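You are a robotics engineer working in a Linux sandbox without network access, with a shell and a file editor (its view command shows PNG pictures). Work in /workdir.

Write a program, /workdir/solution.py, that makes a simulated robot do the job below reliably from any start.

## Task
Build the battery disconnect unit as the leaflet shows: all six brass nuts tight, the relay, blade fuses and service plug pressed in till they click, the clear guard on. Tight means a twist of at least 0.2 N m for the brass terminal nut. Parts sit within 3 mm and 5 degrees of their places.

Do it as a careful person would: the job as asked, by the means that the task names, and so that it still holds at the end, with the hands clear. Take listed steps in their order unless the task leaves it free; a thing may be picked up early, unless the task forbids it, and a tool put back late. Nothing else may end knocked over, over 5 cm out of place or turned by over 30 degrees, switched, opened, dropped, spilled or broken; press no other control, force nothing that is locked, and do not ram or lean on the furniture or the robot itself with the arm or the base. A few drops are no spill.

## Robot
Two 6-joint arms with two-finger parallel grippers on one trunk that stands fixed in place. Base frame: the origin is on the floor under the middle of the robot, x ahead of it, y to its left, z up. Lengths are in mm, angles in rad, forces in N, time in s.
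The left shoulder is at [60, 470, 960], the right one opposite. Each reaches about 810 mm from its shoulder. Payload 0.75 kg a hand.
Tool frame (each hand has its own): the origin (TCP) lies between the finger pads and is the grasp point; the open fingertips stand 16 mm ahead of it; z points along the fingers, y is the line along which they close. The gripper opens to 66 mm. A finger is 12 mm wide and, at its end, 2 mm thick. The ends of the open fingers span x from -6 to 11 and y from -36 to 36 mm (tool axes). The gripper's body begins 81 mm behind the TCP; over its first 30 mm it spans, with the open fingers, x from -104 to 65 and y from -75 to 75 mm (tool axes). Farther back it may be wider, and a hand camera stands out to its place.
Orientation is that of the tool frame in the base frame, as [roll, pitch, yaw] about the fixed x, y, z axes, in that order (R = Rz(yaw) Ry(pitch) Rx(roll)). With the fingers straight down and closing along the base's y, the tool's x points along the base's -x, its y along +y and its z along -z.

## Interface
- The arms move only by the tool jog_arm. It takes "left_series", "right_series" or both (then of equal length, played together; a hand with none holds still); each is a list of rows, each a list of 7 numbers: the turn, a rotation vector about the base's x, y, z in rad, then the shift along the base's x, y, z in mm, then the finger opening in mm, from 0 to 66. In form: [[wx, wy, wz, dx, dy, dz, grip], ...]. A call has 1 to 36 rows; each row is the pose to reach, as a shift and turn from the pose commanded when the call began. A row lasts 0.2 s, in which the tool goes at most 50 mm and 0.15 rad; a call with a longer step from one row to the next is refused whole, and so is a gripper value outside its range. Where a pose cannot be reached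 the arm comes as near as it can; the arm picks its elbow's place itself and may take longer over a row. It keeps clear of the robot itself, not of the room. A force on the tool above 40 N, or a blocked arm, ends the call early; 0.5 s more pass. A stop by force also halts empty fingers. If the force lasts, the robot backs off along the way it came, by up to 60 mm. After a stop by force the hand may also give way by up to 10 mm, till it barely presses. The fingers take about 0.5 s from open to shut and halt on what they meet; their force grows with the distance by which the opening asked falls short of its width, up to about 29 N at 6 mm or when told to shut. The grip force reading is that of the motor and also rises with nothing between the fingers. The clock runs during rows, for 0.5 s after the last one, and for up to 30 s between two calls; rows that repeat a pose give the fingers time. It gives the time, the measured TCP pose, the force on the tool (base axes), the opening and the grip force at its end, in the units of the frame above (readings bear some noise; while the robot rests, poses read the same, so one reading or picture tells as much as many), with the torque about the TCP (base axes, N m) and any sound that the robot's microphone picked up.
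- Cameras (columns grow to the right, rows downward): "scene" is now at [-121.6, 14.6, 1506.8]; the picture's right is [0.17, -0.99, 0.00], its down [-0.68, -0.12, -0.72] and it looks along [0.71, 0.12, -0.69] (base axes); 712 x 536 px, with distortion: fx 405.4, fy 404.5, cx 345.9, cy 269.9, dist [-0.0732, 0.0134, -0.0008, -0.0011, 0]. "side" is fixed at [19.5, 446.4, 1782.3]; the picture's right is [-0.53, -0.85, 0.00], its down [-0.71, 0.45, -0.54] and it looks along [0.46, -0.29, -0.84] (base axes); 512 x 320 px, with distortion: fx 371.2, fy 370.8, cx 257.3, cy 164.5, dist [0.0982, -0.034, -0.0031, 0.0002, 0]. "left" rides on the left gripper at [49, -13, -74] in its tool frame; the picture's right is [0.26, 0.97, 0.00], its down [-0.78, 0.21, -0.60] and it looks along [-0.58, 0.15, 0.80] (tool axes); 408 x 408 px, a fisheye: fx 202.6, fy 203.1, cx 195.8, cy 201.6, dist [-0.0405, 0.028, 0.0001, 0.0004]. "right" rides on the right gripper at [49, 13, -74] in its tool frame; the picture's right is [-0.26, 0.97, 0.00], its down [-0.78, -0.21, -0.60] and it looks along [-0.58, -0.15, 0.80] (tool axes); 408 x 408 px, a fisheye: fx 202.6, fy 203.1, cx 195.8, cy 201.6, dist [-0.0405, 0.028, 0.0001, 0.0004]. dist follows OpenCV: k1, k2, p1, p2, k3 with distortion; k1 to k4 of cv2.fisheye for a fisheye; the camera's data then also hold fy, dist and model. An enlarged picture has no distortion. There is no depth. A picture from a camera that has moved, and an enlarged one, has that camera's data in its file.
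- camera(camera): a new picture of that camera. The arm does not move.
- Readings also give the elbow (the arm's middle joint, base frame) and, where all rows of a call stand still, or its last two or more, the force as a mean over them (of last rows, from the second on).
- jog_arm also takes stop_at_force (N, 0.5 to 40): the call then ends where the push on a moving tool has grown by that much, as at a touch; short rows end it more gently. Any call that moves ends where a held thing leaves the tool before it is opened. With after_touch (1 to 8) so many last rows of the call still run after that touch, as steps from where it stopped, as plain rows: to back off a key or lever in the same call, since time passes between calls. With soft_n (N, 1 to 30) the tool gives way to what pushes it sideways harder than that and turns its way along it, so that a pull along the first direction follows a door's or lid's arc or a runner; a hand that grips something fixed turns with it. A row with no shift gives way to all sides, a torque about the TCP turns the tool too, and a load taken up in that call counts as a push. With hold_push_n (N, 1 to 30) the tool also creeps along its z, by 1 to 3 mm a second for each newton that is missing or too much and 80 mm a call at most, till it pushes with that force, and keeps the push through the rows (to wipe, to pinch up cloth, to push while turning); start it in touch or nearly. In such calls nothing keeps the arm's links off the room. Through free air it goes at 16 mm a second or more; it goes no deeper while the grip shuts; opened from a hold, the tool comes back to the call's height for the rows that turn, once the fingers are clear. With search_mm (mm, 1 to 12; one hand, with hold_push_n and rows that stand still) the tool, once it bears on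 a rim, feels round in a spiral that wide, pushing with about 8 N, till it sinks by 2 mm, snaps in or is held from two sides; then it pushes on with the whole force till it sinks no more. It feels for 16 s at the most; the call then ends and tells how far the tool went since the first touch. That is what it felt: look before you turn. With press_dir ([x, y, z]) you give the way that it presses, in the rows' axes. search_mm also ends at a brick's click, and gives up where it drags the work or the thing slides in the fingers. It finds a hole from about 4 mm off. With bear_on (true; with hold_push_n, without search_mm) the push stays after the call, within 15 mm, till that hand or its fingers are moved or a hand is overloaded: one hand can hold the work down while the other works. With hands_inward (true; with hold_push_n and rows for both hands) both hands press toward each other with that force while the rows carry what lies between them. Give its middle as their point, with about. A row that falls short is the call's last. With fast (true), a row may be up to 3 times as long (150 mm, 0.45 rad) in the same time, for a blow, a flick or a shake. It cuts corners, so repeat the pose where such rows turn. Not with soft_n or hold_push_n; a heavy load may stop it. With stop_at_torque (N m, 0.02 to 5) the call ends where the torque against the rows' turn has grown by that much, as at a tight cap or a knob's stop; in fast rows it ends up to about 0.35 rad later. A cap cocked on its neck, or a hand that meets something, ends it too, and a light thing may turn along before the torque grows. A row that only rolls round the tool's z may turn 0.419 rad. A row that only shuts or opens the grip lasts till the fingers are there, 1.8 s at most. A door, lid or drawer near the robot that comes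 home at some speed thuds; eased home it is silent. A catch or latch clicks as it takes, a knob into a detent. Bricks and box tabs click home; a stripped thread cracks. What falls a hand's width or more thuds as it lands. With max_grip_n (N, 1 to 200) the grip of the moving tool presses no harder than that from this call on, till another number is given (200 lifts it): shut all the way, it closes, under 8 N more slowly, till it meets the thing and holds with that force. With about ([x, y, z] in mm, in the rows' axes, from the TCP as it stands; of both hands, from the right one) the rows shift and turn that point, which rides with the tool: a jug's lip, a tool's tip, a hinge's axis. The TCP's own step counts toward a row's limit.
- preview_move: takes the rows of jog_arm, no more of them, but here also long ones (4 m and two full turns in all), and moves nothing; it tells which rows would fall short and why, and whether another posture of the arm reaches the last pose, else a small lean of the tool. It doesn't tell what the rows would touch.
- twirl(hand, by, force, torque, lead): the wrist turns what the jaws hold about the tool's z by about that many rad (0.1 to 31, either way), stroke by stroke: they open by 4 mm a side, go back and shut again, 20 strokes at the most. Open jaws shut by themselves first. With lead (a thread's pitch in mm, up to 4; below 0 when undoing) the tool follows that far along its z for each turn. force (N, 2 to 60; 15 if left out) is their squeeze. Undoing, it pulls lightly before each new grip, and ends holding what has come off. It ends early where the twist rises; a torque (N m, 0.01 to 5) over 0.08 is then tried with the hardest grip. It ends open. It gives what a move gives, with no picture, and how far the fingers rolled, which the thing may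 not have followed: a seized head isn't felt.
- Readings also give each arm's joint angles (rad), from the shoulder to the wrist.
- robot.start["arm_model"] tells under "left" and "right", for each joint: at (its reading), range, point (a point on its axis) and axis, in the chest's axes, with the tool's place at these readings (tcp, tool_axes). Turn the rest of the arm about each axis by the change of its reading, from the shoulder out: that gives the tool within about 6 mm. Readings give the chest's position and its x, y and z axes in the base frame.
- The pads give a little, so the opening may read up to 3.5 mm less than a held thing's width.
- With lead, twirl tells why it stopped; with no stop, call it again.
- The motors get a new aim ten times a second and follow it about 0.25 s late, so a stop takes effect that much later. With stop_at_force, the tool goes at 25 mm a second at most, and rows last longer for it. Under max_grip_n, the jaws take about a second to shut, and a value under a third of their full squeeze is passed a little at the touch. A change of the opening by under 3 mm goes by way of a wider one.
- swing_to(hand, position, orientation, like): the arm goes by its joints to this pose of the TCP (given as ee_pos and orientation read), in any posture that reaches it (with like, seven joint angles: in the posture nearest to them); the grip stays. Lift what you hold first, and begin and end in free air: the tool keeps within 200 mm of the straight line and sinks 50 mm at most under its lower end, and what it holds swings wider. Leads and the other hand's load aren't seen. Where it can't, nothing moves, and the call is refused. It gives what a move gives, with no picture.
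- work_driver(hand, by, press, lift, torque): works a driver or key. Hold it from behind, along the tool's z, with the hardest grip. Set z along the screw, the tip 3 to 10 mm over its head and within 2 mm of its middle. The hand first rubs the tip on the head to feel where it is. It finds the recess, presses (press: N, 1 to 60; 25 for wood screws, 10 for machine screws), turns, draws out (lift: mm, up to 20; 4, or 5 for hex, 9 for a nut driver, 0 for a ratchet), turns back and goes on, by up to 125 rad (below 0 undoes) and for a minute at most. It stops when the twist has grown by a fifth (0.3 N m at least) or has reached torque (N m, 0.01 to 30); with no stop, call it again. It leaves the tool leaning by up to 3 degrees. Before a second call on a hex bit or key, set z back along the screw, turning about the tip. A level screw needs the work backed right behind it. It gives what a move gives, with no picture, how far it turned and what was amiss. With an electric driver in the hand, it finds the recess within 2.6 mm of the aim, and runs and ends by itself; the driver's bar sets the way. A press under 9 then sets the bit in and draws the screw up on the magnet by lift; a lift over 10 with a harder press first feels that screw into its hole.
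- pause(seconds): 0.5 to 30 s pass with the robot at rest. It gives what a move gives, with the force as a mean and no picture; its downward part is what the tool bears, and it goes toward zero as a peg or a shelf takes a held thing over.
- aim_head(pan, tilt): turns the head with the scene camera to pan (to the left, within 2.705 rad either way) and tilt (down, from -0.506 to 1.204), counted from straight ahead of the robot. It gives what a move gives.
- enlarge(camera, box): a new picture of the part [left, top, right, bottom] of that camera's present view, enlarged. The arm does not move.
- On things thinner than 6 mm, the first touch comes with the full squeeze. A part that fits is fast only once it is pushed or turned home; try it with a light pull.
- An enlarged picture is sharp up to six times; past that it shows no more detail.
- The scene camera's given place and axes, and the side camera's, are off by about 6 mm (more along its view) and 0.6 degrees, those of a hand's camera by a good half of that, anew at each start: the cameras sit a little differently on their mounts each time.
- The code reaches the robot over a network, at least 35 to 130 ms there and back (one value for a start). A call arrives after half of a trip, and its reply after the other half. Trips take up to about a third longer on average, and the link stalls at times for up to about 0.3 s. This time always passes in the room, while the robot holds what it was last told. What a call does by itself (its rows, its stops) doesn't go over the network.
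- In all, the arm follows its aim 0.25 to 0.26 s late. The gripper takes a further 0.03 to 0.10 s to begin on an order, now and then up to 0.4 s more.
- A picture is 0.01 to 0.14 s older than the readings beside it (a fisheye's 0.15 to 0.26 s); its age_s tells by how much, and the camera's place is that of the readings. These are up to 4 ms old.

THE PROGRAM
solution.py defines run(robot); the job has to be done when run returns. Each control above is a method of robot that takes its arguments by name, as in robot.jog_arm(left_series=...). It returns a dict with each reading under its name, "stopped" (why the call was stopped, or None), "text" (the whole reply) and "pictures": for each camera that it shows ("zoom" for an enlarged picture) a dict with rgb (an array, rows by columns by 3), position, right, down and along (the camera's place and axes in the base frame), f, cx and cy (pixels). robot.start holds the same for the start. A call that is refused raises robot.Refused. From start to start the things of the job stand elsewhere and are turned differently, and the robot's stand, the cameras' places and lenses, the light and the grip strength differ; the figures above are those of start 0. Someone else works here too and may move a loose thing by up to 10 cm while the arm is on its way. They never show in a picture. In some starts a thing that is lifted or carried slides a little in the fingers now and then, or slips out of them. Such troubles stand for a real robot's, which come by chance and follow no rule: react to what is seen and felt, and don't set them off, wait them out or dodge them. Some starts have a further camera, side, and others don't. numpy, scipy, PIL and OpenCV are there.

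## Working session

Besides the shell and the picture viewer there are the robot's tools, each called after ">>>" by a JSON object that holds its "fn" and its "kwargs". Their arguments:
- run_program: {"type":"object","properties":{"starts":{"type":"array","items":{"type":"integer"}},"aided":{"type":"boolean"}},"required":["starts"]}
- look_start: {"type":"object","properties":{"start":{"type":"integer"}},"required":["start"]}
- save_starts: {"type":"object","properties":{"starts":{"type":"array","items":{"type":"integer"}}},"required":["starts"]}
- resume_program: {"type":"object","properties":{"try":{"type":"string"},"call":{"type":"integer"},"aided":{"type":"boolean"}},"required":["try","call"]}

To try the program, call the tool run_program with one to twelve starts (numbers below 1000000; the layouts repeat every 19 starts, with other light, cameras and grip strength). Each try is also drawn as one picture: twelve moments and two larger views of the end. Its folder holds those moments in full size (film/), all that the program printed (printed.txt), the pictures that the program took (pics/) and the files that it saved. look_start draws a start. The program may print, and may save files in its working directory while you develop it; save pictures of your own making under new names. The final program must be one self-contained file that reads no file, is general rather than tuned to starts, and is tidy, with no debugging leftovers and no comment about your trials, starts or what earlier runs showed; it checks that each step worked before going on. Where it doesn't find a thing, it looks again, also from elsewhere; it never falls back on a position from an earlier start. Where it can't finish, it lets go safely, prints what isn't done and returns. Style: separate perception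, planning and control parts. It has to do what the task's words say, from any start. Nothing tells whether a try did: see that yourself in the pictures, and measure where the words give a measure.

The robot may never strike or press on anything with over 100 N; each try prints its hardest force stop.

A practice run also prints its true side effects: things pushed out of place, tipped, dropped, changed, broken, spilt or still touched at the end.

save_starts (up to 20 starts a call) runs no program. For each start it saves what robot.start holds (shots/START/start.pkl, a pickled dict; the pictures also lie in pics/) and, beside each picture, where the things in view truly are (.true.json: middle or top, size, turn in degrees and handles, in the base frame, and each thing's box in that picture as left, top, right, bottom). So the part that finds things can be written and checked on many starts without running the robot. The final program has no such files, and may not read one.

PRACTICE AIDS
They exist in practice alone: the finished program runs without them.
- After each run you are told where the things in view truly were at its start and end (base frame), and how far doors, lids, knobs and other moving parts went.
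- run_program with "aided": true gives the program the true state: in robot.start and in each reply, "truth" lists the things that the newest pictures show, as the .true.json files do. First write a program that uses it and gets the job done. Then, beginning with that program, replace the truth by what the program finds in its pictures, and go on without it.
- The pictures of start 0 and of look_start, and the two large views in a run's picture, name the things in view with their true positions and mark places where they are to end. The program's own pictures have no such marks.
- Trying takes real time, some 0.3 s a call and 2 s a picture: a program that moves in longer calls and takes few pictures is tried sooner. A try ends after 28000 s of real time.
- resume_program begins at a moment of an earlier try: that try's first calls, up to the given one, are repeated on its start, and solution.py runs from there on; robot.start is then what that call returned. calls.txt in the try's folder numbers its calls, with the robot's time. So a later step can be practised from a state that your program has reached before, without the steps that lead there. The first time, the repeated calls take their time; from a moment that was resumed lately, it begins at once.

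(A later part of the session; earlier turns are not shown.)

```bash
cd /workdir; cat src/i_holds.py; cat dev/rig.py
```

```text
from h_sight import *  # build: drop

# ----------------------------------------------------------------------------
# Planning: how each thing can be held, and where it belongs
# ----------------------------------------------------------------------------

PINCH = np.array([3.0, 0.0, 11.0])      # where the pads bear, in the tool frame
HOVER = 42.0                            # a hand comes to a hold, and leaves it, from so far back
LIFT = 30.0                             # a thing is lifted straight up by so much
PITCH = 1.25                            # of the studs' thread
STROKE_STEP = 7.5                       # between the poses of a stroke (degrees)
NUT_OPENING = 34.0                      # how far the fingers open between two strokes

Grip = namedtuple("Grip", "centre axis width cost", defaults=[0.0])
# depth: how far the thing sinks in from where it first meets the chassis; sights: where it does so; entered: the depth that shows it is in.
Place = namedtuple("Place", "name kind pose depth sights entered clicks", defaults=[2.5, False])
# pick: the tool's pose in the thing's frame as the fingers shut; hold: the same once the thing has turned to the fingers.
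Move = namedtuple("Move", "thing arm pick hold width opening goal final")


def around(axis, start, degrees):
    return [rot_exp(axis * a * DEG) @ start for a in degrees]


GRIPS = {
    CONTACTOR: [Grip((0, 0, 38), axis, 41.4, 2 * axis[0] ** 2) for axis in around(UP, Y_AXIS, (0, -18, 18, -34, 34))]
    + [Grip((0, 0, z), axis, 41.4, cost) for axis in around(UP, Y_AXIS, range(0, 180, 15)) for z, cost in ((24, 2.0), (14, 4.0))],
    SENSOR: [Grip((0, 0, 2), Y_AXIS, 29.8), Grip((0, 0, 8), X_AXIS, 39.4, 0.8), Grip((0, 0, 0), UP, 22, 0.5)],
    MAIN_FUSE: [Grip((0, 0, 0), axis, 25.8) for axis in around(X_AXIS, Y_AXIS, range(0, 180, 12))] + [Grip((0, 0, z), X_AXIS, 51.6, 2.0) for z in (-11, 11)],
    NUT: [Grip((0, 0, 11.5), axis, 26.8) for axis in around(UP, X_AXIS, range(15, 180, 30))] + [Grip((0, 0, 8), UP, 16, 3.0)],
    BARRIER: [Grip((x, 0, 55), Y_AXIS, 3, abs(x) / 60) for x in (0, -35, 35)],
    RELAY: [Grip((0, 0, 27), axis, 27.7) for axis in (X_AXIS, Y_AXIS)],
    RESISTOR: [Grip((0, 0, 11), Y_AXIS, 13.7), Grip((0, 0, 11), X_AXIS, 47.8, 0.3), Grip((0, 0, 8.7), UP, 17.4, 0.5)],
    **{kind: [Grip((x, 0, 26), Y_AXIS, 28.7, abs(x) / 8) for x in (0, -2.4, 2.4, -4.4, 4.4)] + [Grip((0, 0, 27), X_AXIS, 7.2, 0.2)]
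       + [Grip((x, y, 16.9), UP, 33.8, 3.0 + abs(y) / 4) for x in (-3.6, 3.6) for y in (0, -7, 7)]
       + [Grip((x, 0, z), Y_AXIS, 28.7, 4.0) for x in (-4.4, 4.4) for z in (14, 33)] for kind in BLADE_FUSES},
    GUARD: [Grip((x, 0, 86), Y_AXIS, 16, abs(x) / 20) for x in (0, -14, 14)],
    PLUG: [Grip((0, 0, 48), X_AXIS, 13.8), Grip((0, 0, 48), Y_AXIS, 39.5), Grip((0, 0, 28), Y_AXIS, 47.6, 0.6), Grip((0, 0, 29), X_AXIS, 23.7, 0.3)],
}

UPRIGHT, ON_FACE, ON_SIDE = [np.eye(3)], [rot_y(a * DEG) for a in (90, -90)], [rot_x(a * DEG) for a in (90, -90)]
RESTS = {
    CONTACTOR: UPRIGHT, SENSOR: UPRIGHT + ON_SIDE, NUT: UPRIGHT + ON_SIDE, BARRIER: [], RELAY: ON_FACE + ON_SIDE, RESISTOR: UPRIGHT + ON_SIDE,
    MAIN_FUSE: [rot_x(a * DEG) for a in range(0, 360, 60)], PLUG: UPRIGHT + ON_FACE, GUARD: UPRIGHT, **{kind: ON_FACE for kind in BLADE_FUSES},
}

BAR_ENDS = np.array([(-47.5, 0, 0), (47.5, 0, 0)])
BARS = [Place("back contactor", CONTACTOR, shift(47.5, POST_Y[1], FLOOR), 15.2, BAR_ENDS + 45 * UP),
        Place("front contactor", CONTACTOR, shift(47.5, POST_Y[0], FLOOR), 15.2, BAR_ENDS + 45 * UP),
        Place("main fuse", MAIN_FUSE, shift(-47.5, POST_Y[1], 64.5), 12.2, BAR_ENDS),
        Place("current sensor", SENSOR, shift(-47.5, POST_Y[0], 68.3), 12.2, BAR_ENDS - 4 * UP)]
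NUTS = [Place(f"{row} {column} nut", NUT, shift(x, y, top - 8.9), 8.9, [6 * UP], 1.2)
        for row, y in zip(("back", "front"), POST_Y[::-1]) for column, x, top in zip(("left", "middle", "right"), POST_X, STUD_TOP)]
PLATE = Place("barrier plate", BARRIER, shift(0, 36, FLOOR), 25.6, [(-108, 0, 0), (108, 0, 0)])
SMALL_PARTS = [Place("relay", RELAY, shift(-26, SOCKET_Y, 20.7), 10.8, [4 * UP], clicks=True),
               Place("resistor", RESISTOR, shift(-92.1, SOCKET_Y, FLOOR), 10.4, [(-30, 0, 0), (30, 0, 0)])]
SMALL_PARTS += [Place(kind.name, kind, shift(x, SOCKET_Y, 19.5), 12, [4 * UP], clicks=True) for kind, x in zip(BLADE_FUSES, FUSE_X.values())]
COVER = Place("guard", GUARD, shift(0, 36, FLOOR), 9.8, [(x, y, 10) for x in (-127, 127) for y in (-67, 67)])
SERVICE = Place("service plug", PLUG, shift(108, SOCKET_Y, 19.5), 16, [6 * UP], clicks=True)
PLACES = [*BARS, *NUTS, PLATE, *SMALL_PARTS, COVER, SERVICE]

PALM_POINTS = {side: shape.skin(12.0) for side, shape in PALM_SHAPES.items()}
FINGER_POINTS = FINGER_SHAPES[1].skin(5.0)
FINGER_MARGINS = (16 - FINGER_POINTS[:, 2]) / 45


def spread(poses, points):
    """The points as each of the poses carries them."""
    return np.asarray(points, np.float32) @ poses[..., :3, :3].swapaxes(-1, -2).astype(np.float32) + poses[..., None, :3, 3].astype(np.float32)


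def finger_frames(tools, openings):
    """The frames in which FINGER_POINTS give the two fingers of each tool."""
    frames = np.array([tools, tools * (1, -1, 1, 1)])
    frames[..., 3] += frames[..., 1] * np.asarray(openings)[..., None] / 2
    return frames


def backed(tools, by=HOVER):
    """Poses of the tool, drawn back along its fingers."""
    return tools @ shift(z=-by)


def clear_of(shape, tools, openings):
    """For each pose of the tool in a shape's frame: whether the hand keeps out of the shape."""
    parts = [*spread(finger_frames(tools, openings), FINGER_POINTS), *(spread(tools, points) for points in PALM_POINTS.values())]
    return np.array([shape.gap(points, 1.0).min() > 0 for points in np.concatenate(parts, 1)], bool)


def askew(tools, yaw, lean):
    """Poses of the tool, turned about their pinch: about the upright, and so that one finger goes lower than the other."""
    axes, result = unit(np.cross(tools[:, :3, 1], UP)), tools.copy()
    result[:, :3, :3] = rot_z(yaw * DEG) @ Rotation.from_rotvec(axes * lean * DEG).as_matrix() @ tools[:, :3, :3]
    result[:, :3, 3] += (tools - result)[:, :3, :3] @ PINCH + 0.1 * abs(lean) * UP
    return result


class Holds:
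    """The ways to hold a kind of thing: poses of the tool in the thing's frame, with the width between the fingers and a cost."""

    def __init__(self, kind):
        holds = []
        for grip in GRIPS[kind]:
            start = -UP if abs(grip.axis[2]) < 1e-6 else X_AXIS
            for z, y in itertools.product(around(grip.axis, start, np.arange(0, 360, 7.5)), (grip.axis, -grip.axis)):
                R = np.c_[np.cross(y, z), y, z]
                holds.append((make_pose(R, grip.centre - R @ PINCH), grip.width, grip.cost))
        poses, widths, costs = (np.array(column) for column in zip(*holds))
        clear = clear_of(kind.shape, poses, widths + 2)
        self.poses, self.widths, self.costs = poses[clear], widths[clear], costs[clear]


def from_above(tools):
    """Which poses of the tool point downward enough, with the fingers side by side."""
    return (tools[..., 2, 2] < -math.cos(56 * DEG)) & (np.abs(tools[..., 2, 1]) < math.sin(33 * DEG))


def slant_cost(tools):
    return (np.arccos(np.clip(-tools[..., 2, 2], -1, 1)) / (42 * DEG)) ** 2 + (tools[..., 2, 1] / 0.33) ** 2


def posture_cost(arm, tools, lift=LIFT):
    """How awkward it is for the arm to hold its tool at these poses; inf where it can't, or can't lift it from there."""
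    q = arm.model.solve(tools)
    slack = np.minimum(joint_slack(q), joint_slack(arm.model.solve(shift(z=lift) @ tools)))
    cost = slant_cost(tools) + 1.2 * np.exp(-np.abs(slack) / 0.05) + (np.maximum(0, BENT + 0.25 - q[..., 2]) / 0.3) ** 2
    return np.where(slack > 0.012, cost, np.inf)


class Relief:
    """The height of what stands on the bench, in cells of 1 mm, and the same grown sideways: it tells how far points keep from it."""

    CORNER, SIZE = np.array([150, -780], np.float32), (720, 1560)
    RADII = (0, 1, 2, 3, 5, 8, 14, 24, 40)

    def __init__(self, bodies, bench_z):
        height = np.full(self.SIZE[::-1], bench_z, np.float32)
        pieces = [apply(body.pose, piece.points) for body in bodies for piece in body.shape.pieces if piece.face is None]
        for points in sorted(pieces, key=lambda points: points[:, 2].max()):
            outline = cv2.convexHull(np.round(16 * (points[:, :2] - self.CORNER)).astype(np.int32))
            cv2.fillConvexPoly(height, outline, points[:, 2].max(), shift=4)
        self.grown = {0: height}
        for radius in range(1, self.RADII[-1] + 1):
            height = cv2.dilate(height, cv2.getStructuringElement(cv2.MORPH_CROSS if radius % 2 else cv2.MORPH_RECT, (3, 3)))
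            if radius in self.RADII:
                self.grown[radius] = height

    def cells(self, points):
        x, y = (np.clip(points[..., k] - self.CORNER[k] + 0.5, 0, self.SIZE[k] - 1).astype(np.int32) for k in (0, 1))
        return y * self.SIZE[0] + x

    def gap(self, poses, points, limit, margins=0.0):
        """For each pose: the least gap, less its margin, of the points that it carries; up to limit, and below 0 for a touch."""
        least = []
        for some in np.array_split(poses.reshape(-1, 4, 4), poses.size // 8000 + 1):
            carried = spread(some, points)
            cells, z = self.cells(carried).ravel(), carried[..., 2].ravel()
            gaps, near = np.full(len(z), -np.inf, np.float32), slice(None)
            for radius in self.RADII[min(np.searchsorted(self.RADII, limit + np.max(margins)), len(self.RADII) - 1)::-1]:
                gaps[near] = np.maximum(gaps[near], np.minimum(radius, z[near] - self.grown[radius].ravel()[cells[near]]))
                near = np.arange(len(z))[near][gaps[near] < radius]
            least.append((gaps.reshape(len(some), len(points)) - margins).min(1, initial=limit))
        return np.concatenate(least).reshape(poses.shape[:-2])

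    def palm_gap(self, arm, tools, limit):
        return self.gap(tools, PALM_POINTS[arm.side], limit, 4.0)

    def finger_gap(self, tools, openings, limit):
        return self.gap(finger_frames(tools, openings), FINGER_POINTS, limit, FINGER_MARGINS).min(0)

    def hand_gap(self, arm, tools, openings, limit):
        return np.minimum(self.palm_gap(arm, tools, limit), self.finger_gap(tools, openings, limit))

    def access(self, arm, tools, widths, plays):
        """What it costs to bring open fingers to these poses, inf where there is no room, and how wide they then open."""
        tools = shift(z=1.2) @ tools
        palm = np.minimum(self.palm_gap(arm, tools, 3.0), self.palm_gap(arm, backed(tools), 3.0))
        costs, openings = [], np.array([np.minimum(WIDEST, widths + 2 * play) for play in plays])
        shut = self.finger_gap(tools, widths + 3, 0.0) > -1.0
        for play, opening in zip(plays, openings):
            gap = np.minimum(palm, self.finger_gap(tools, opening, 3.0))
            costs.append(np.where(shut & (gap > 0.4), 0.3 * (3 - gap) + 0.1 * (plays[0] - play), np.inf))
        return np.min(costs, 0), np.choose(np.argmin(costs, 0), openings)

    def room(self, points):
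        """How far points lie from any thing or step of the ground."""
        level = self.grown[0]
        free = (self.grown[1] < level + 1) & (level < level.min() + MAT + 1)
        return cv2.distanceTransform(free.astype(np.uint8), cv2.DIST_L2, 3).ravel()[self.cells(points)]
"""helpers for experiments with the real modules"""
import sys,pickle,time,os,glob,io
sys.path[:0]=['/workdir/dev','/workdir/src','/workdir/tmp']
try:
    from k_job import *
except ModuleNotFoundError:
    from j_skills import *
from viz import overlay,label,sheet,plot
np.set_printoptions(precision=2,suppress=True,linewidth=200)
K=np.r_[1,1,1,57.3,57.3,57.3]
def things(r):
    t=r['truth']; return t['things'] if isinstance(t,dict) else t
def _named():
    N={}
    for k in [CHASSIS,*TRAYS,*PARTS]: N['kind '+k.name]=k; N['shape '+k.name]=k.shape
    for p in PLACES: N['place '+p.name]=p
    N['leaflet']=LEAFLET; N['tub']=TUB
    return N
class _P(pickle.Pickler):
    def persistent_id(self,o): return self.ids.get(id(o))
class _U(pickle.Unpickler):
    def persistent_load(self,n): return self.named[n]
def checkpoint(w,tag):
    for t in w.world.things+[w.world.chassis]: t.debug=None
    w.eyes.last=None
    N=_named(); N['robot']=w.link.robot; N['holds']=w.planner.holds
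    with open(f'ck_{w.link.calls:04d}_{tag}.pkl','wb') as f:
        p=_P(f); p.ids={id(v):k for k,v in N.items() if v is not None}; p.dump(w)
def restore(robot,path):
    w=_restore(robot,path)
    for a in w.arms: a.way=np.where(a.way>0,1.,-1.)
    w.link.__dict__.setdefault("sounds",[])
    return w
def _restore(robot,path):
    path=sorted(glob.glob(path if path[0]=='/' else '/workdir/runs/'+path))[-1]
    with open(path,'rb') as f:
        u=_U(f); u.named=_named(); u.named['robot']=robot; u.named['holds']=functools.cache(Holds); w=u.load()
    if robot is not None and 'left_ee_pos' in robot.start:
        d=max(norm(np.array(robot.start[s+'_ee_pos'])-w.link.readings[s+'_ee_pos']) for s in SIDES)
        if d>0.3: print('RESTORE differs',d)
    return w
_n=[0]
def show(fit,tag,size=360,bodies=None):
    """saves the overlays of a fit"""
    ims=[]
    for pic in dict.fromkeys(p for p,b in fit.pairs):
        bs=[b for p,b in fit.pairs if p is pic]
        ims.append(label(overlay(pic,bs,fit.scene(pic),size,'all',most=500),tag+' '+' '.join('%.2f/%d'%fit.quality(b,pic) for b in bs[:3])))
    _n[0]+=1; cv2.imwrite(f'f{_n[0]:03d}_{tag.split()[0]}.jpg',np.hstack(ims)[...,::-1])
def snap(pics,tag,size=400):
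    ims=[label(cv2.resize(p.rgb,(int(size*p.size[0]/p.size[1]),size),interpolation=cv2.INTER_AREA),tag) for p in pics]
    _n[0]+=1; cv2.imwrite(f'f{_n[0]:03d}_{tag.split()[0]}.jpg',np.hstack(ims)[...,::-1])
def keep_scene(pic,eyes):
    _n[0]+=1; k=1400/pic.size[0]; im=cv2.resize(pic.rgb,None,fx=k,fy=k,interpolation=cv2.INTER_AREA)
    for t in eyes.world.things:
        cv2.polylines(im,[cv2.convexHull((pic.project(t.corners())*k).astype(np.int32))],True,(0,255,255) if t.place else (255,0,255),1)
    cv2.imwrite(f'f{_n[0]:03d}_stock.jpg',im[...,::-1])
```

```bash
cd /workdir; cat src/i_planning.py
```

```text
from i_holds import *  # build: drop
from scipy.optimize import linear_sum_assignment  # build: import

# ----------------------------------------------------------------------------
# Planning: moves, regrasps and ways that keep clear of everything
# ----------------------------------------------------------------------------

# For each arm and hold: what it costs, how wide the fingers open for it, and the tool's pose.
Ways = namedtuple("Ways", "costs openings tools")
NO_PLAN = np.inf, None


def lies_in(thing, zone):
    return zone.shape.gap(apply(thing.pose, thing.shape.skin(5.0)), 1).min() < 0


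class Planner:
    REGRASP = 3.0       # the cost of setting a thing down and taking it anew
    DEAR = 14.0         # a plan that costs more is worth a wider search

    def __init__(self, world, arms):
        self.world, self.arms = world, arms
        self.holds = functools.cache(Holds)

    def relief(self, without=(), more=()):
        return Relief(self.world.bodies(without) + self.world.furniture + list(more), self.world.bench_z)

    def _ways(self, kind, tools, relief, plays, lift=LIFT):
        """The ways to bring a hand to these poses, one for each of a kind's holds. plays: how far off the fingers may stand."""
        holds, ways = self.holds(kind), Ways(*np.full((2, len(self.arms), len(tools)), np.inf), np.array([tools] * len(self.arms)))
        for arm, costs, openings in zip(self.arms, ways.costs, ways.openings):
            usable = from_above(tools)
            costs[usable] = posture_cost(arm, tools[usable], lift) + holds.costs[usable] / 2
            usable = np.isfinite(costs)
            extra, openings[usable] = relief.access(arm, tools[usable], holds.widths[usable], plays)
            costs[usable] += extra
        return ways

    def _starts(self, thing, relief, shunned, skewed):
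        """The ways to take the thing where it lies, also askew if so told; those like a shunned move cost more."""
        holds = self.holds(thing.kind)
        best = self._ways(thing.kind, thing.pose @ holds.poses, relief, (6.0, 3.0))
        yaws = (0,) if thing.kind.level else (0, -15, 15, -30, 30)
        for yaw, lean in list(itertools.product(yaws, (0, -10, 10, -20, 20)))[1:] if skewed else ():
            ways = self._ways(thing.kind, askew(thing.pose @ holds.poses, yaw, lean), relief, (9.0, 6.0))
            ways.costs[:] += 1 + math.hypot(yaw, lean) / 10
            better = ways.costs < best.costs
            better[better] = clear_of(thing.shape, inverse(thing.pose) @ ways.tools[better], ways.openings[better] - 3)
            for old, new in zip(best, ways):
                old[better] = new[better]
        for move in (move for move in shunned if move.thing is thing):
            a = self.arms.index(move.arm)
            best.costs[a, np.einsum("ij,hij->h", (thing.pose @ move.pick)[:3, :3], best.tools[a, :, :3, :3]) > 2.85] += 4
        return best

    def ends(self, place, chassis, relief):
        """For each arm and hold: what it costs to put a thing into its place with the chassis at this pose, and by which of its turns."""
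        goals = np.array([chassis @ place.pose @ make_pose(turn) for turn in place.kind.turns])
        costs = np.array([self._ways(place.kind, T @ self.holds(place.kind).poses, relief, (3.0,), place.depth + 15).costs for T in goals])
        return 1.3 * costs.min(0), goals[costs.argmin(0)]

    def _at_rest(self, kind, R):
        """For each arm and hold: about what it costs on the bare bench, when a thing lies turned by R."""
        holds, costs = self.holds(kind), np.full((len(self.arms), len(self.holds(kind).poses)), np.inf)
        tools = shift(500, 0, self.world.bench_z) @ self._lying(kind, R) @ holds.poses
        usable, bare = from_above(tools), Relief([], self.world.bench_z)
        for arm, row in zip(self.arms, costs):
            row[usable] = holds.costs[usable] / 2 + bare.access(arm, tools[usable], holds.widths[usable], (4.5,))[0]
        return costs, slant_cost(tools)

    def _with_regrasp(self, kind, ends):
        """The costs of ends, where the same arm may set the thing down once more on the way."""
        options = [ends]
        for R in RESTS[kind]:
            there = sum(self._at_rest(kind, R))
            options.append(there + (there + ends).min(1, keepdims=True) + self.REGRASP + 1)
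        return np.min(options, 0)

    def _move(self, thing, starts, way, goal, final):
        holds, (a, h) = self.holds(thing.kind), np.unravel_index(way, starts.costs.shape)
        return Move(thing, self.arms[a], inverse(thing.pose) @ starts.tools[a, h], holds.poses[h], holds.widths[h], starts.openings[a, h], goal, final)

    def _chain(self, thing, place, shunned, ignored=()):
        """The cost of the cheapest chain of moves that takes the thing to its place, and the first of them."""
        relief = self.relief([thing, *ignored])
        ends, goals = self.ends(place, self.world.chassis.pose, relief)
        for skewed in (False, True):
            starts = self._starts(thing, relief, shunned, skewed)
            direct = starts.costs + ends
            best = direct.min(), self._move(thing, starts, direct.argmin(), goals.reshape(-1, 4, 4)[direct.argmin()], True)
            for regrasps in (1, 2):
                if best[0] > regrasps * (self.REGRASP + 2):
                    onward = ends if regrasps == 1 else self._with_regrasp(thing.kind, ends)
                    cost, move = self._to_rest(thing, starts, onward, bound=best[0] - self.REGRASP)
                    best = (cost + self.REGRASP, move) if move else best
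            if best[0] < self.DEAR:
                break
        return best if best[0] < np.inf else NO_PLAN

    def next_move(self, thing, place, shunned=()):
        """The next move toward having the thing in its place, which may be to take another one out of the way; or None."""
        cost, move = self._chain(thing, place, shunned)
        self.cost = cost  # build: drop
        if cost > self.DEAR:
            centres = np.array([thing.middle(), apply(self.world.chassis.pose @ place.pose, thing.shape.middle)])
            apart = {other: np.linalg.norm(centres - other.middle(), axis=1).min() for other in self.world.things if other is not thing and not other.place}
            near = sorted((other for other in apart if apart[other] < 170 + other.shape.radius), key=apart.get)
            for count in range(1, len(near) + 1):
                if self._chain(thing, place, shunned, near[:count])[0] < cost - 2 * self.REGRASP:
                    zones = [Body(Shape([drum(x, y, span(self.world.bench_z, 2 * FLOOR), 320, "clear")]), np.eye(4)) for x, y, _ in centres]
                    return self.aside(near[count - 1], zones, shunned) or move
        return move or self.aside(thing, (), shunned)

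    def aside(self, thing, keep_off, shunned, onward=None):
        """A move that sets the thing down somewhere else with room, or None."""
        relief, best = self.relief([thing]), NO_PLAN
        for skewed in (False, True):
            if best[0] > self.DEAR:
                best = self._to_rest(thing, self._starts(thing, relief, shunned, skewed), onward, keep_off)
        return best[1]

    def _to_rest(self, thing, starts, onward, keep_off=(), bound=np.inf):
        """The cost of the cheapest move, under bound, that sets the thing down, and that move. onward: what it then costs to go on with each arm and hold."""
        relief, best = self.relief([thing] * (onward is not None), keep_off), NO_PLAN
        for rank, R in enumerate(self._faces(thing)):
            cost, way, rest = self._by_rest(thing, R, relief, starts.costs + 0.5 * (rank > 0), onward, min(bound, best[0]))
            if rest is not None:
                best = cost, self._move(thing, starts, way, rest, False)
        return best

    def putting_costs(self, arm, poses):
        """What it costs the arm to put what it holds, as it holds it, at each of these poses."""
        tools = poses @ inverse(arm.held.grasp)
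        gaps = self.relief([arm.held.thing]).hand_gap(arm, shift(z=2) @ tools, arm.width() + 7, 1.0)
        return posture_cost(arm, tools, 20) + np.where(gaps > -2, 1 - gaps, np.inf)

    def put_away(self, arm, keep_off=()):
        """A pose in which the arm can set down what it holds, or None."""
        thing, best = arm.held.thing, NO_PLAN
        for R in self._faces(thing):
            poses, costs = self._rests(thing, R, self.relief([thing], keep_off), [[arm]])
            costs += self.putting_costs(arm, poses)
            if costs.min(initial=np.inf) < best[0]:
                best = costs.min(), poses[costs.argmin()]
        return best[1]

    def off_the_ground(self, thing, tool, opening):
        """The tool's pose at a thing, raised a little if the fingertips would else touch something."""
        poses = np.array([shift(z=z) @ tool for z in np.arange(0, 3.1, 0.5)])
        gaps = self.relief([thing]).finger_gap(poses, opening, 0.7)
        return poses[np.argmax(gaps > gaps.max() - 0.05)]

    def allotment(self, chassis):
        """Which loose thing goes to which empty place, by the places' names, so that the ways are short."""
        filled, result = [thing.place.name for thing in self.world.things if thing.place], {}
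        for kind in PARTS:
            places = [place for place in PLACES if place.kind is kind and place.name not in filled]
            things = [thing for thing in self.world.of_kind(kind) if not thing.place]
            places = places[:len(things)]
            far = np.array([norm(thing.middle() - (chassis @ place.pose)[:3, 3]) for place in places for thing in things])
            result.update({places[p].name: things[t] for p, t in zip(*linear_sum_assignment(far.reshape(len(places), len(things)) ** 2))})
        return result

    @staticmethod
    def _faces(thing):
        """The ways in which the thing can lie, the nearest to its present one first."""
        faces = sorted(RESTS[thing.kind], key=lambda R: -R[2] @ thing.pose[2, :3])
        return faces if faces and faces[0][2] @ thing.pose[2, :3] > 0.8 else [levelled(thing.pose[:3, :3])] + faces

    @staticmethod
    def _lying(kind, R):
        """The pose in which a thing turned by R rests on the origin."""
        return make_pose(R, -np.r_[(R @ kind.shape.middle)[:2], (kind.shape.hull @ R[2]).min()])

    def _rests(self, thing, R, relief, reachers, most=900):
        """Poses in which the thing, turned by R and any yaw, would lie level and clear, and their costs. reachers: lists of arms, of which one each should be near."""
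        spots = apply(self.world.bench, np.stack(np.meshgrid(np.arange(-540, 541, 20.0), np.arange(-180, 201, 20.0), [0.0]), -1).reshape(-1, 3))
        spots[:, 2], room = self.world.ground(spots), relief.room(spots)
        costs = np.maximum(0, 50 - room) / 30 + np.linalg.norm(spots - thing.middle(), axis=1) / 600 + 0.5 * ~self.world.on_bench(spots, 50)
        far = sum(np.maximum(0, np.min([np.linalg.norm((spots - arm.chain.shoulder)[:, :2], axis=1) for arm in arms], 0) - 500) for arms in reachers)
        chosen = np.array([k for k in np.argsort(costs + far / 60) if room[k] > 18], int)
        turned = np.array([self._lying(thing.kind, rot_z(a * DEG) @ R) for a in range(0, 360, 15)])
        outline = spread(turned, thing.shape.skin(max(6.0, thing.shape.radius / 10)))
        feet = outline[:, outline[0, :, 2] < MAT + 3]
        poses, pose_costs = [], []
        for k in chosen:
            clear = (relief.grown[8].ravel()[relief.cells(outline + spots[k])] < spots[k, 2] + np.maximum(1, outline[..., 2] - 8)).all(1)
            borne = (relief.grown[0].ravel()[relief.cells(1.15 * feet + spots[k])] > spots[k, 2] - 1) & self.world.on_bench(feet + spots[k], 12)
            poses += list(shift(*spots[k]) @ turned[clear & borne.all(1)])
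            pose_costs += [costs[k]] * (len(poses) - len(pose_costs))
            if len(poses) > most:
                break
        return np.array(poses).reshape(-1, 4, 4), np.array(pose_costs)

    def _by_rest(self, thing, R, relief, first, last, bound):
        """The cheapest rest, under bound, at which a hold of those in first gives way to one in last: its cost, that first hold, and its pose."""
        kind, holds, best = thing.kind, self.holds(thing.kind), (bound, None, None)
        (plain, slant), stages = self._at_rest(kind, R), []
        for ways in (first,) if last is None else (first, last):
            options = []
            for arm, costs in zip(self.arms, ways + plain):
                order = [h for h in np.argsort(costs + slant)[:70] if costs[h] + slant[h] < bound]
                options += [(arm, holds.poses[order], costs[order])] if order else []
            if not options:
                return best
            stages.append(options)
        poses, costs = self._rests(thing, R, relief, [[arm for arm, _, _ in options] for options in stages])
        hopes = costs + sum(np.min([(posture_cost(arm, poses[:, None] @ grasps) + own).min(1) for arm, grasps, own in options], 0) for options in stages)
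        for k in np.argsort(hopes)[:30]:
            if hopes[k] < best[0] - 0.15:
                there = self._ways(kind, poses[k] @ holds.poses, relief, (4.5,)).costs
                cost = costs[k] + (first + there).min() + (0 if last is None else (last + there).min())
                if cost < best[0]:
                    best = cost, (first + there).argmin(), poses[k]
        return best

    def chassis_goal(self):
        """Where the arms reach all of the chassis: drawn up to the bench's front edge."""
        corners = apply(inverse(self.world.bench), self.world.chassis.corners())
        return shift(*self.world.bench[:3, 1] * (BENCH_Y[0] - corners[:, 1].min())) @ self.world.chassis.pose

    def foreseen(self, chassis, places):
        """The relief of the bare bench with the chassis at this pose and these places filled."""
        bodies = [Body(CHASSIS.shape, chassis)] + [Body(place.kind.shape, chassis @ place.pose) for place in places]
        return Relief(bodies + self.world.trays + self.world.furniture, self.world.bench_z)

    def staging_move(self, thing, ends, lane, shunned=()):
        """Before the chassis fills the lane, the one place that both arms reach well: a move that takes the thing
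        out of the lane, or over to the arm that has to fit it. None if there is no need or no way."""
        onward = self._with_regrasp(thing.kind, ends)
        if lies_in(thing, lane):
            return self.aside(thing, [lane], shunned, onward) or self.aside(thing, [lane], shunned)
        near, fitting = self._starts(thing, self.relief([thing]), (), False).costs.min(1), ends.min(1)
        near = near if near.min() < np.inf else np.array([norm(thing.middle() - arm.chain.shoulder) / 10 for arm in self.arms])
        if (near + fitting).min() > near.min() + fitting.min() + 4.5:
            onward[fitting.argmax()] = np.inf
            return self.aside(thing, (), shunned, onward)
        return None

    def lane(self, goal):
        """The room that the chassis needs on its way to goal."""
        corners = np.vstack([apply(T, CHASSIS.shape.hull * (1.06, 1.06, 1)) for T in (self.world.chassis.pose, goal)])
        outline = cv2.boxPoints(cv2.minAreaRect(corners[:, :2].astype(np.float32)))
        return Body(Shape([Piece([(*xy, self.world.bench_z + z) for xy in outline for z in (-5, FLOOR)], "clear")]), np.eye(4))

    def tow_holds(self, goal):
        """Poses in which the two hands hold a post each, well apart, and can draw the chassis to goal."""
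        chassis, options = self.world.chassis, []
        others = [piece for piece in chassis.shape.pieces if piece.points[:, 2].max() < 45 and piece.points[:, 2].min() < FLOOR + 1]
        turns = np.array([rot_z(yaw * DEG) @ rot_y(tilt * DEG) @ rot_x(math.pi) for yaw in range(0, 360, 10) for tilt in range(-45, 46, 5)])
        posts = [Body(Shape([drum(x, y, (FLOOR, STUD_TOP[0]), 24.3, "white")]), chassis.pose) for x in POST_X for y in POST_Y]
        for post in posts:
            relief, centre = self.relief([chassis], [Body(Shape(others), chassis.pose)] + [p for p in posts if p is not post]), post.middle()
            tools = np.array([make_pose(R, centre - 3 * UP - R @ PINCH) for R in turns])
            row = []
            for arm in self.arms:
                costs = posture_cost(arm, tools) + posture_cost(arm, goal @ inverse(chassis.pose) @ tools)
                costs += (np.maximum(0, 1.6 - arm.model.solve(tools)[:, 2]) / 0.25) ** 2 + np.where(relief.hand_gap(arm, tools, 36, 3.0) > 2, 0, np.inf)
                row.append((costs.min(), tools[costs.argmin()], centre))
            options.append(row)
        pairs = [(left[0] + right[0] + max(0, 180 - (left[2] - right[2])[1]) / 30, left[1], right[1])
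                 for (left, _), (_, right) in itertools.permutations(options, 2) if (left[2] - right[2])[1] > 55]
        cost, *tools = min(pairs, key=lambda pair: pair[0])
        if cost == np.inf:
            raise Trouble("the hands can't get hold of the chassis")
        return tools

    def strokes(self, nut, centre):
        """The best way to turn a nut whose place is at this point: the arm, and the tool's poses through a stroke, about the point."""
        relief, best, yaws = self.relief([nut]), (np.inf, None, None), np.array([make_pose(rot_z(a * DEG)) for a in np.arange(0, -720, -STROKE_STEP)])
        for arm, tilt in itertools.product(self.arms, np.array([0, 10, -10, 17, -17, 24, -24, 31, -31, 38, -38, 45, -45]) * DEG):
            R = rot_y(tilt) @ rot_x(math.pi)
            poses = yaws @ make_pose(R, (0, 0, 12) - R @ (PINCH * (tilt != 0, 0, 1)))
            q, high = (arm.model.solve(shift(*centre + z * UP) @ poses) for z in (0, 12))
            usable = (np.minimum(joint_slack(q), joint_slack(high)) > 0.03) & (high[:, 2] > 0.8)
            usable[1:] &= np.abs(np.diff(q[:, 5])) < 1
            usable[usable] = relief.hand_gap(arm, shift(*centre) @ poses[usable], NUT_OPENING, 3.0) > 0.4
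            for first, last in np.flatnonzero(np.diff(np.r_[False, usable, False])).reshape(-1, 2):
                cost = (10 / max(last - first - 1, 0.1) + (0.4 if tilt == 0 else 1)) * (1 + tilt ** 2)
                if last - first > 2 and cost < best[0]:
                    best = cost, arm, poses[first:last]
        if best[1] is None:
            raise Trouble("no arm has room to turn the nut")
        return best[1:]

    @staticmethod
    def lifted(arm, q, height, drawn_in=0):
        """A posture like q with the tool at least so high, and drawn in toward the shoulder by so much, or as the arm's length needs."""
        T = arm.model.pose(q)
        inward = unit((arm.chain.shoulder - T[:3, 3]) * (1, 1, 0))
        for pull in range(drawn_in, 200, 10):
            result = arm.model.solve(shift(*pull * inward + max(0, height - T[2, 3]) * UP) @ T)
            if joint_slack(result) > min(0.02, joint_slack(q) - 0.01) and result[2] > BENT and abs(result[5] - q[5]) < 1:
                return result
        return q

    def route(self, arm, goal, opening, held=None):
        """Joint waypoints from where the arm is to the posture goal, as low as is clear."""
        start, relief, best = arm.joints(), self.relief(held[:1] if held else ()), (-np.inf, None)
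        lowest = max(arm.model.pose(q)[2, 3] for q in (start, goal))
        for rise, pull in [(None, 0)] + sorted(itertools.product((0, 30, 60, 100, 150, 210), (0, 60, 120)), key=sum):
            ups = [self.lifted(arm, q, lowest + rise, by) for q, by in ((start, 0), (start, pull), (goal, pull), (goal, 0)) if rise is not None]
            samples, way = [start], [0.0]
            for corner in ups + [goal]:
                step = arm.chain.jacobian((samples[-1] + corner) / 2) @ (corner - samples[-1])
                length = norm(step[:3]) + 100 * norm(step[3:])
                count = math.ceil(length / 10)
                samples += list(np.linspace(samples[-1], corner, count + 1)[1:])
                way += list(np.linspace(way[-1], way[-1] + length, count + 1)[1:])
            tools, way = np.array([arm.model.pose(q) for q in samples]), np.array(way)
            gaps = relief.hand_gap(arm, tools, opening, 14.0)
            if held:
                gaps = np.minimum(gaps, relief.gap(tools @ held[1], held[0].shape.skin(6.0), 14.0))
            spare = (gaps - np.minimum(12.0, np.minimum(gaps[0] - 3 + way / 12, gaps[-1] - 3 + (way[-1] - way) / 12))).min()
            best = max(best, (spare, samples[1:] or [goal]), key=lambda option: option[0])
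            if spare >= 0:
                break
        if best[0] < -9:
            raise Trouble(f"no clear way for the {arm.side} arm")
        return best[1]

    def lookouts(self, arm, target, count=60):
        """Postures, well clear of everything, from which the hand's camera sees a point."""
        random, tools = np.random.default_rng(0), []
        for _ in range(3000):
            point = target + (random.uniform(-220, 20), -arm.chain.sign * random.uniform(-60, 260), random.uniform(100, 150))
            heading = math.atan2(*(point - arm.chain.shoulder)[1::-1]) + random.uniform(-0.9, 0.9)
            T = make_pose(tool_axes(random.uniform(0, 0.9), heading, random.uniform(-math.pi, math.pi)), point)
            tools += [T] * bool(unit(apply(inverse(T @ arm.model.mount()), target))[2] > 0.85)
        tools = np.array(tools)
        q = arm.model.solve(tools)
        return list(q[(joint_slack(q) > 0.08) & (q[:, 2] > BENT - 0.1) & (self.relief().hand_gap(arm, tools, WIDEST, 36.0) > 30)][:count])
```

>>> {"fn": "run_program", "kwargs": {"starts": [4,6]}}

```text
start 4: the program crashed; ended at 1350 s after 961 calls; force stops 0; side effects: du nut on the floor; picture: runs/028_start4/film.png
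truly, at the start (base frame, mm): disconnect unit chassis middle [492.0, -28.0, 778.0], turned -90.0 degrees; contactor middle [603.0, -262.0, 773.0], turned -90.0 degrees; contactor middle [705.0, -361.0, 765.0], turned -53.0 degrees; main fuse middle [528.0, -262.0, 764.0], turned -90.0 degrees; current sensor middle [361.0, -455.0, 759.0], turned -179.0 degrees; barrier plate middle [469.0, 280.0, 780.0], turned -90.0 degrees; precharge resistor middle [351.0, -80.0, 749.0], turned 98.0 degrees; clear touch guard middle [656.0, 312.0, 795.0], turned 156.0 degrees; brass terminal nut middle [310.0, 168.0, 749.0], turned 11.0 degrees; brass terminal nut middle [426.0, 182.0, 756.0], turned 160.0 degrees; brass terminal nut middle [294.0, 246.0, 748.0], turned 121.0 degrees; brass terminal nut middle [319.0, 16.0, 748.0], turned 157.0 degrees; brass terminal nut middle [301.0, 335.0, 752.0], turned 92.0 degrees; brass terminal nut middle [523.0, 172.0, 756.0], turned -82.0 degrees; precharge relay middle [373.0, -295.0, 763.0], turned 52.0 degrees; yellow blade fuse middle [532.0, -494.0, 744.0], turned 129.0 degrees
truly, at the end (base frame, mm): disconnect unit chassis middle [377.0, -17.0, 778.0], turned -83.0 degrees; contactor middle [383.0, -64.0, 781.0], turned -83.0 degrees; contactor middle [454.0, -56.0, 781.0], turned 97.0 degrees; main fuse middle [442.0, 38.0, 805.0], turned -83.0 degrees; current sensor middle [371.0, 29.0, 808.0], turned 97.0 degrees; barrier plate middle [469.0, 280.0, 780.0], turned -90.0 degrees; precharge resistor middle [348.0, -524.0, 749.0], turned 165.0 degrees; clear touch guard middle [656.0, 312.0, 795.0], turned 156.0 degrees; brass terminal nut middle [310.0, 168.0, 749.0], turned 11.0 degrees; brass terminal nut middle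 [436.0, 86.0, 814.0], turned -24.0 degrees; brass terminal nut middle [-509.0, 760.0, 8.0], turned -110.0 degrees; brass terminal nut middle [460.0, -102.0, 811.0], turned -18.0 degrees; brass terminal nut middle [365.0, 77.0, 822.0], turned -53.0 degrees; brass terminal nut middle [448.0, -8.0, 814.0], turned -87.0 degrees; precharge relay middle [373.0, -295.0, 763.0], turned 52.0 degrees; yellow blade fuse middle [532.0, -494.0, 744.0], turned 129.0 degrees
ut.
[869 1251s f93] trouble
   shows nut 0.37
   shows nut 0.17
   gone: nut
[892 1259s f95] plan 0.0 (True, 'left')
[895 1268s f96] take nut left off 0.4 1.2 tilt 0 up 0.0
   at grasp [ 6.75  5.19  5.17 -0.78 -1.05  0.25] width 23.8 26.8 25.5
   held q 0.56 [ 0.71 -0.88 -0.7   1.73  2.19  1.53]
   held q 0.58 [-0.15 -0.04 -0.22  0.05 -2.    0.19]
   aim [ 1.28  0.23  0.38 -0.06  0.36  0.02] [0.67 0.31 0.08]
   enter 0 8.9 [-12.39  24.91  24.21  -0.19  -5.29   0.9 ] [ 2.6 -2.5  4.9]
   enter 1 8.9 [-12.69  25.75  25.07  -0.36  -5.01   1.03] [ 1.6 -0.9  5.7]
   enter 2 8.9 [-13.23  23.69  23.42  -0.62  -4.84   0.93] [-1.4  2.7  4.7]
   ! 913 jog_arm None stopped in row 3 (left hand): the held thing left the tool; the commanded pose is now the measured one
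   ! 914 swing_to thud None
Trouble: the nut slipped from the left hand.
[914 1299s f99] trouble
   shows nut 0.38
   shows nut 0.08
   gone: nut
[937 1308s f101] plan 3.4 (True, 'left')
[939 1318s f102] take nut left off 0.8 2.8 tilt 40 up 0.0
[939 1318s f102] plan 4.0 (True, 'left')
[941 1321s f103] take nut left off 1.7 1.0 tilt 40 up 1.5
   at grasp [-0.15 -0.3   0.42  0.04  0.26  0.01] width 25.7 26.8 26.2
   held q 0.43 [ 0.33  0.91  0.36 -0.24  1.23  1.15]
   held q 0.45 [ 0.52 -0.04  1.24  0.9   4.18 -0.55]
   aim [-0.16 -0.27 -0.73  0.86  0.1  -0.21] [-0.29 -0.13 -0.61]
   enter 0 8.9 [ 1.85  0.49  7.82  0.15 -0.29  0.19] [-4.1 10.1  9.5]
   enter 1 8.9 [ 1.2   1.1   7.75  0.15 -0.32  0.03] [-6.3 15.4 11.2]
   enter 2 8.9 [ 0.29  1.7   7.18  0.2  -0.4   0.44] [-2.9 14.8  7.9]
   left q 0.53 [-2.17 -0.24  0.6   0.72 -0.3  -1.05]
[961 1350s f107] seated front left nut True [ 0.31 -0.39  7.89  0.57  0.21 -0.66] []
Traceback (most recent call last):
  File "solution.py", line 4, in run
    Job(robot).run()
    ~~~~~~~~~~~~~~^^
  File "/workdir/src/k_job.py", line 35, in run
    __import__("rig").checkpoint(self, name.replace(" ", "_"))  # build: drop
    ~~~~~~~~~~~~~~~~~~~~~~~~~~~~^^^^^^^^^^^^^^^^^^^^^^^^^^^^^^
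  File "/workdir/dev/rig.py", line 28, in checkpoint
    p=_P(f); p.ids={id(v):k for k,v in N.items() if v is not None}; p.dump(w)
                                                                    ~~~~~~^^^
AttributeError: Can't get local object 'Fit.__init__.<locals>.<lambda>'

start 6: the program ran to its end; ended at 930 s after 643 calls; force stops 9, the hardest at 40 N; side effects: none; picture: runs/028_start6/film.png
truly, at the start (base frame, mm): disconnect unit chassis middle [499.0, 23.0, 778.0], turned -94.0 degrees; contactor middle [603.0, -212.0, 773.0], turned -90.0 degrees; contactor middle [646.0, -371.0, 773.0], turned 105.0 degrees; main fuse middle [528.0, -212.0, 764.0], turned -90.0 degrees; current sensor middle [528.0, -348.0, 768.0], turned -90.0 degrees; barrier plate middle [469.0, 330.0, 780.0], turned -90.0 degrees; precharge resistor middle [381.0, -473.0, 749.0], turned 73.0 degrees; clear touch guard middle [627.0, 395.0, 794.0], turned -107.0 degrees; brass terminal nut middle [423.0, 211.0, 756.0], turned 89.0 degrees; brass terminal nut middle [405.0, 264.0, 756.0], turned -102.0 degrees; brass terminal nut middle [313.0, 220.0, 749.0], turned 1.0 degrees; brass terminal nut middle [299.0, 432.0, 748.0], turned 57.0 degrees; brass terminal nut middle [429.0, 340.0, 756.0], turned -108.0 degrees; brass terminal nut middle [341.0, 13.0, 748.0], turned -129.0 degrees; precharge relay middle [372.0, -310.0, 766.0], turned 173.0 degrees; yellow blade fuse middle [434.0, -195.0, 752.0], turned -20.0 degrees
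truly, at the end (base frame, mm): disconnect unit chassis middle [384.0, 32.0, 778.0], turned -91.0 degrees; contactor middle [382.0, -15.0, 781.0], turned -91.0 degrees; contactor middle [454.0, -16.0, 781.0], turned 89.0 degrees; main fuse middle [456.0, 77.0, 805.0], turned -91.0 degrees; current sensor middle [386.0, 78.0, 808.0], turned -91.0 degrees; barrier plate middle [469.0, 330.0, 780.0], turned -90.0 degrees; precharge resistor middle [381.0, -473.0, 749.0], turned 73.0 degrees; clear touch guard middle [627.0, 395.0, 794.0], turned -107.0 degrees; brass terminal nut middle [408.0, 412.0, 756.0], turned 141.0 degrees; brass terminal nut middle [456.0, 30.0, 821.0], turned -154.0 degrees; brass terminal nut middle [313.0, 220.0, 749.0], turned 1.0 degrees; brass terminal nut middle [299.0, 432.0, 748.0], turned 57.0 degrees; brass terminal nut middle [458.0, 125.0, 814.0], turned 152.0 degrees; brass terminal nut middle [447.0, -475.0, 748.0], turned -119.0 degrees; precharge relay middle [372.0, -310.0, 766.0], turned 173.0 degrees; yellow blade fuse middle [434.0, -195.0, 752.0], turned -20.0 degrees
.24  0.83]
   aim [ 0.31  0.59  0.39  0.82 -0.31  0.13] [0.58 0.58 0.25]
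   enter 0 8.9 [-1.41  1.75  9.74  0.24 -0.15  0.25] [-4.3  7.4  8.2]
   enter 1 8.9 [-1.12  2.15  9.59  0.42 -0.35  0.11] [-7.2  7.4  7.9]
   enter 2 8.9 [-1.25 -0.31  7.92  0.44 -0.11  0.37] [-7.1  6.4  7.1]
   enter 3 8.9 [-1.19 -0.09  7.74  0.07  0.12 -0.34] [-3.3  6.1 11. ]
   enter 4 8.9 [-1.12 -0.22  7.81  0.06 -0.21 -0.25] [11.8 -6.4 11.9]
   enter 5 8.9 [-1.22 -0.12  7.83  0.25  0.25 -0.18] [ 5.4 -0.1 11.5]
Trouble: the back middle nut did not go in.
[621 897s f90] trouble
Giving up: the step failed again and again.
   ! 623 jog_arm None stopped in row 3 (left hand): the force on the tool passed its limit at 40 N (the readings are from after the stop); the commanded pose is now the measured one
   ! 625 jog_arm None stopped in row 4 (left hand): the force on the tool passed its limit at 40 N (the readings are from after the stop); the commanded pose is now the measured one
   ! 627 jog_arm None stopped in row 8 (left hand): the force on the tool passed its limit at 40 N (the readings are from after the stop); the commanded pose is now the measured one
   ! 629 jog_arm None stopped in row 4 (left hand): the force on the tool passed its limit at 40 N (the readings are from after the stop); the commanded pose is now the measured one
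   ! 631 jog_arm None stopped in row 8 (left hand): the force on the tool passed its limit at 40 N (the readings are from after the stop); the commanded pose is now the measured one
   ! 633 jog_arm None stopped in row 7 (left hand): the force on the tool passed its limit at 40 N (the readings are from after the stop); the commanded pose is now the measured one
   ! 635 jog_arm None stopped in row 3 (left hand): the force on the tool passed its limit at 40 N (the readings are from after the stop); the commanded pose is now the measured one
   ! 637 jog_arm None stopped in row 9 (left hand): the force on the tool passed its limit at 40 N (the readings are from after the stop); the commanded pose is now the measured one
   ! 639 jog_arm None stopped in row 7 (left hand): the held thing left the tool; the commanded pose is now the measured one
Not done: back middle nut, back middle nut tight, back right nut, back right nut tight, front left nut, front left nut tight, front middle nut, front middle nut tight, front right nut, front right nut tight, barrier plate, relay, resistor, yellow blade fuse, green blade fuse, blue blade fuse, guard, service plug.
```

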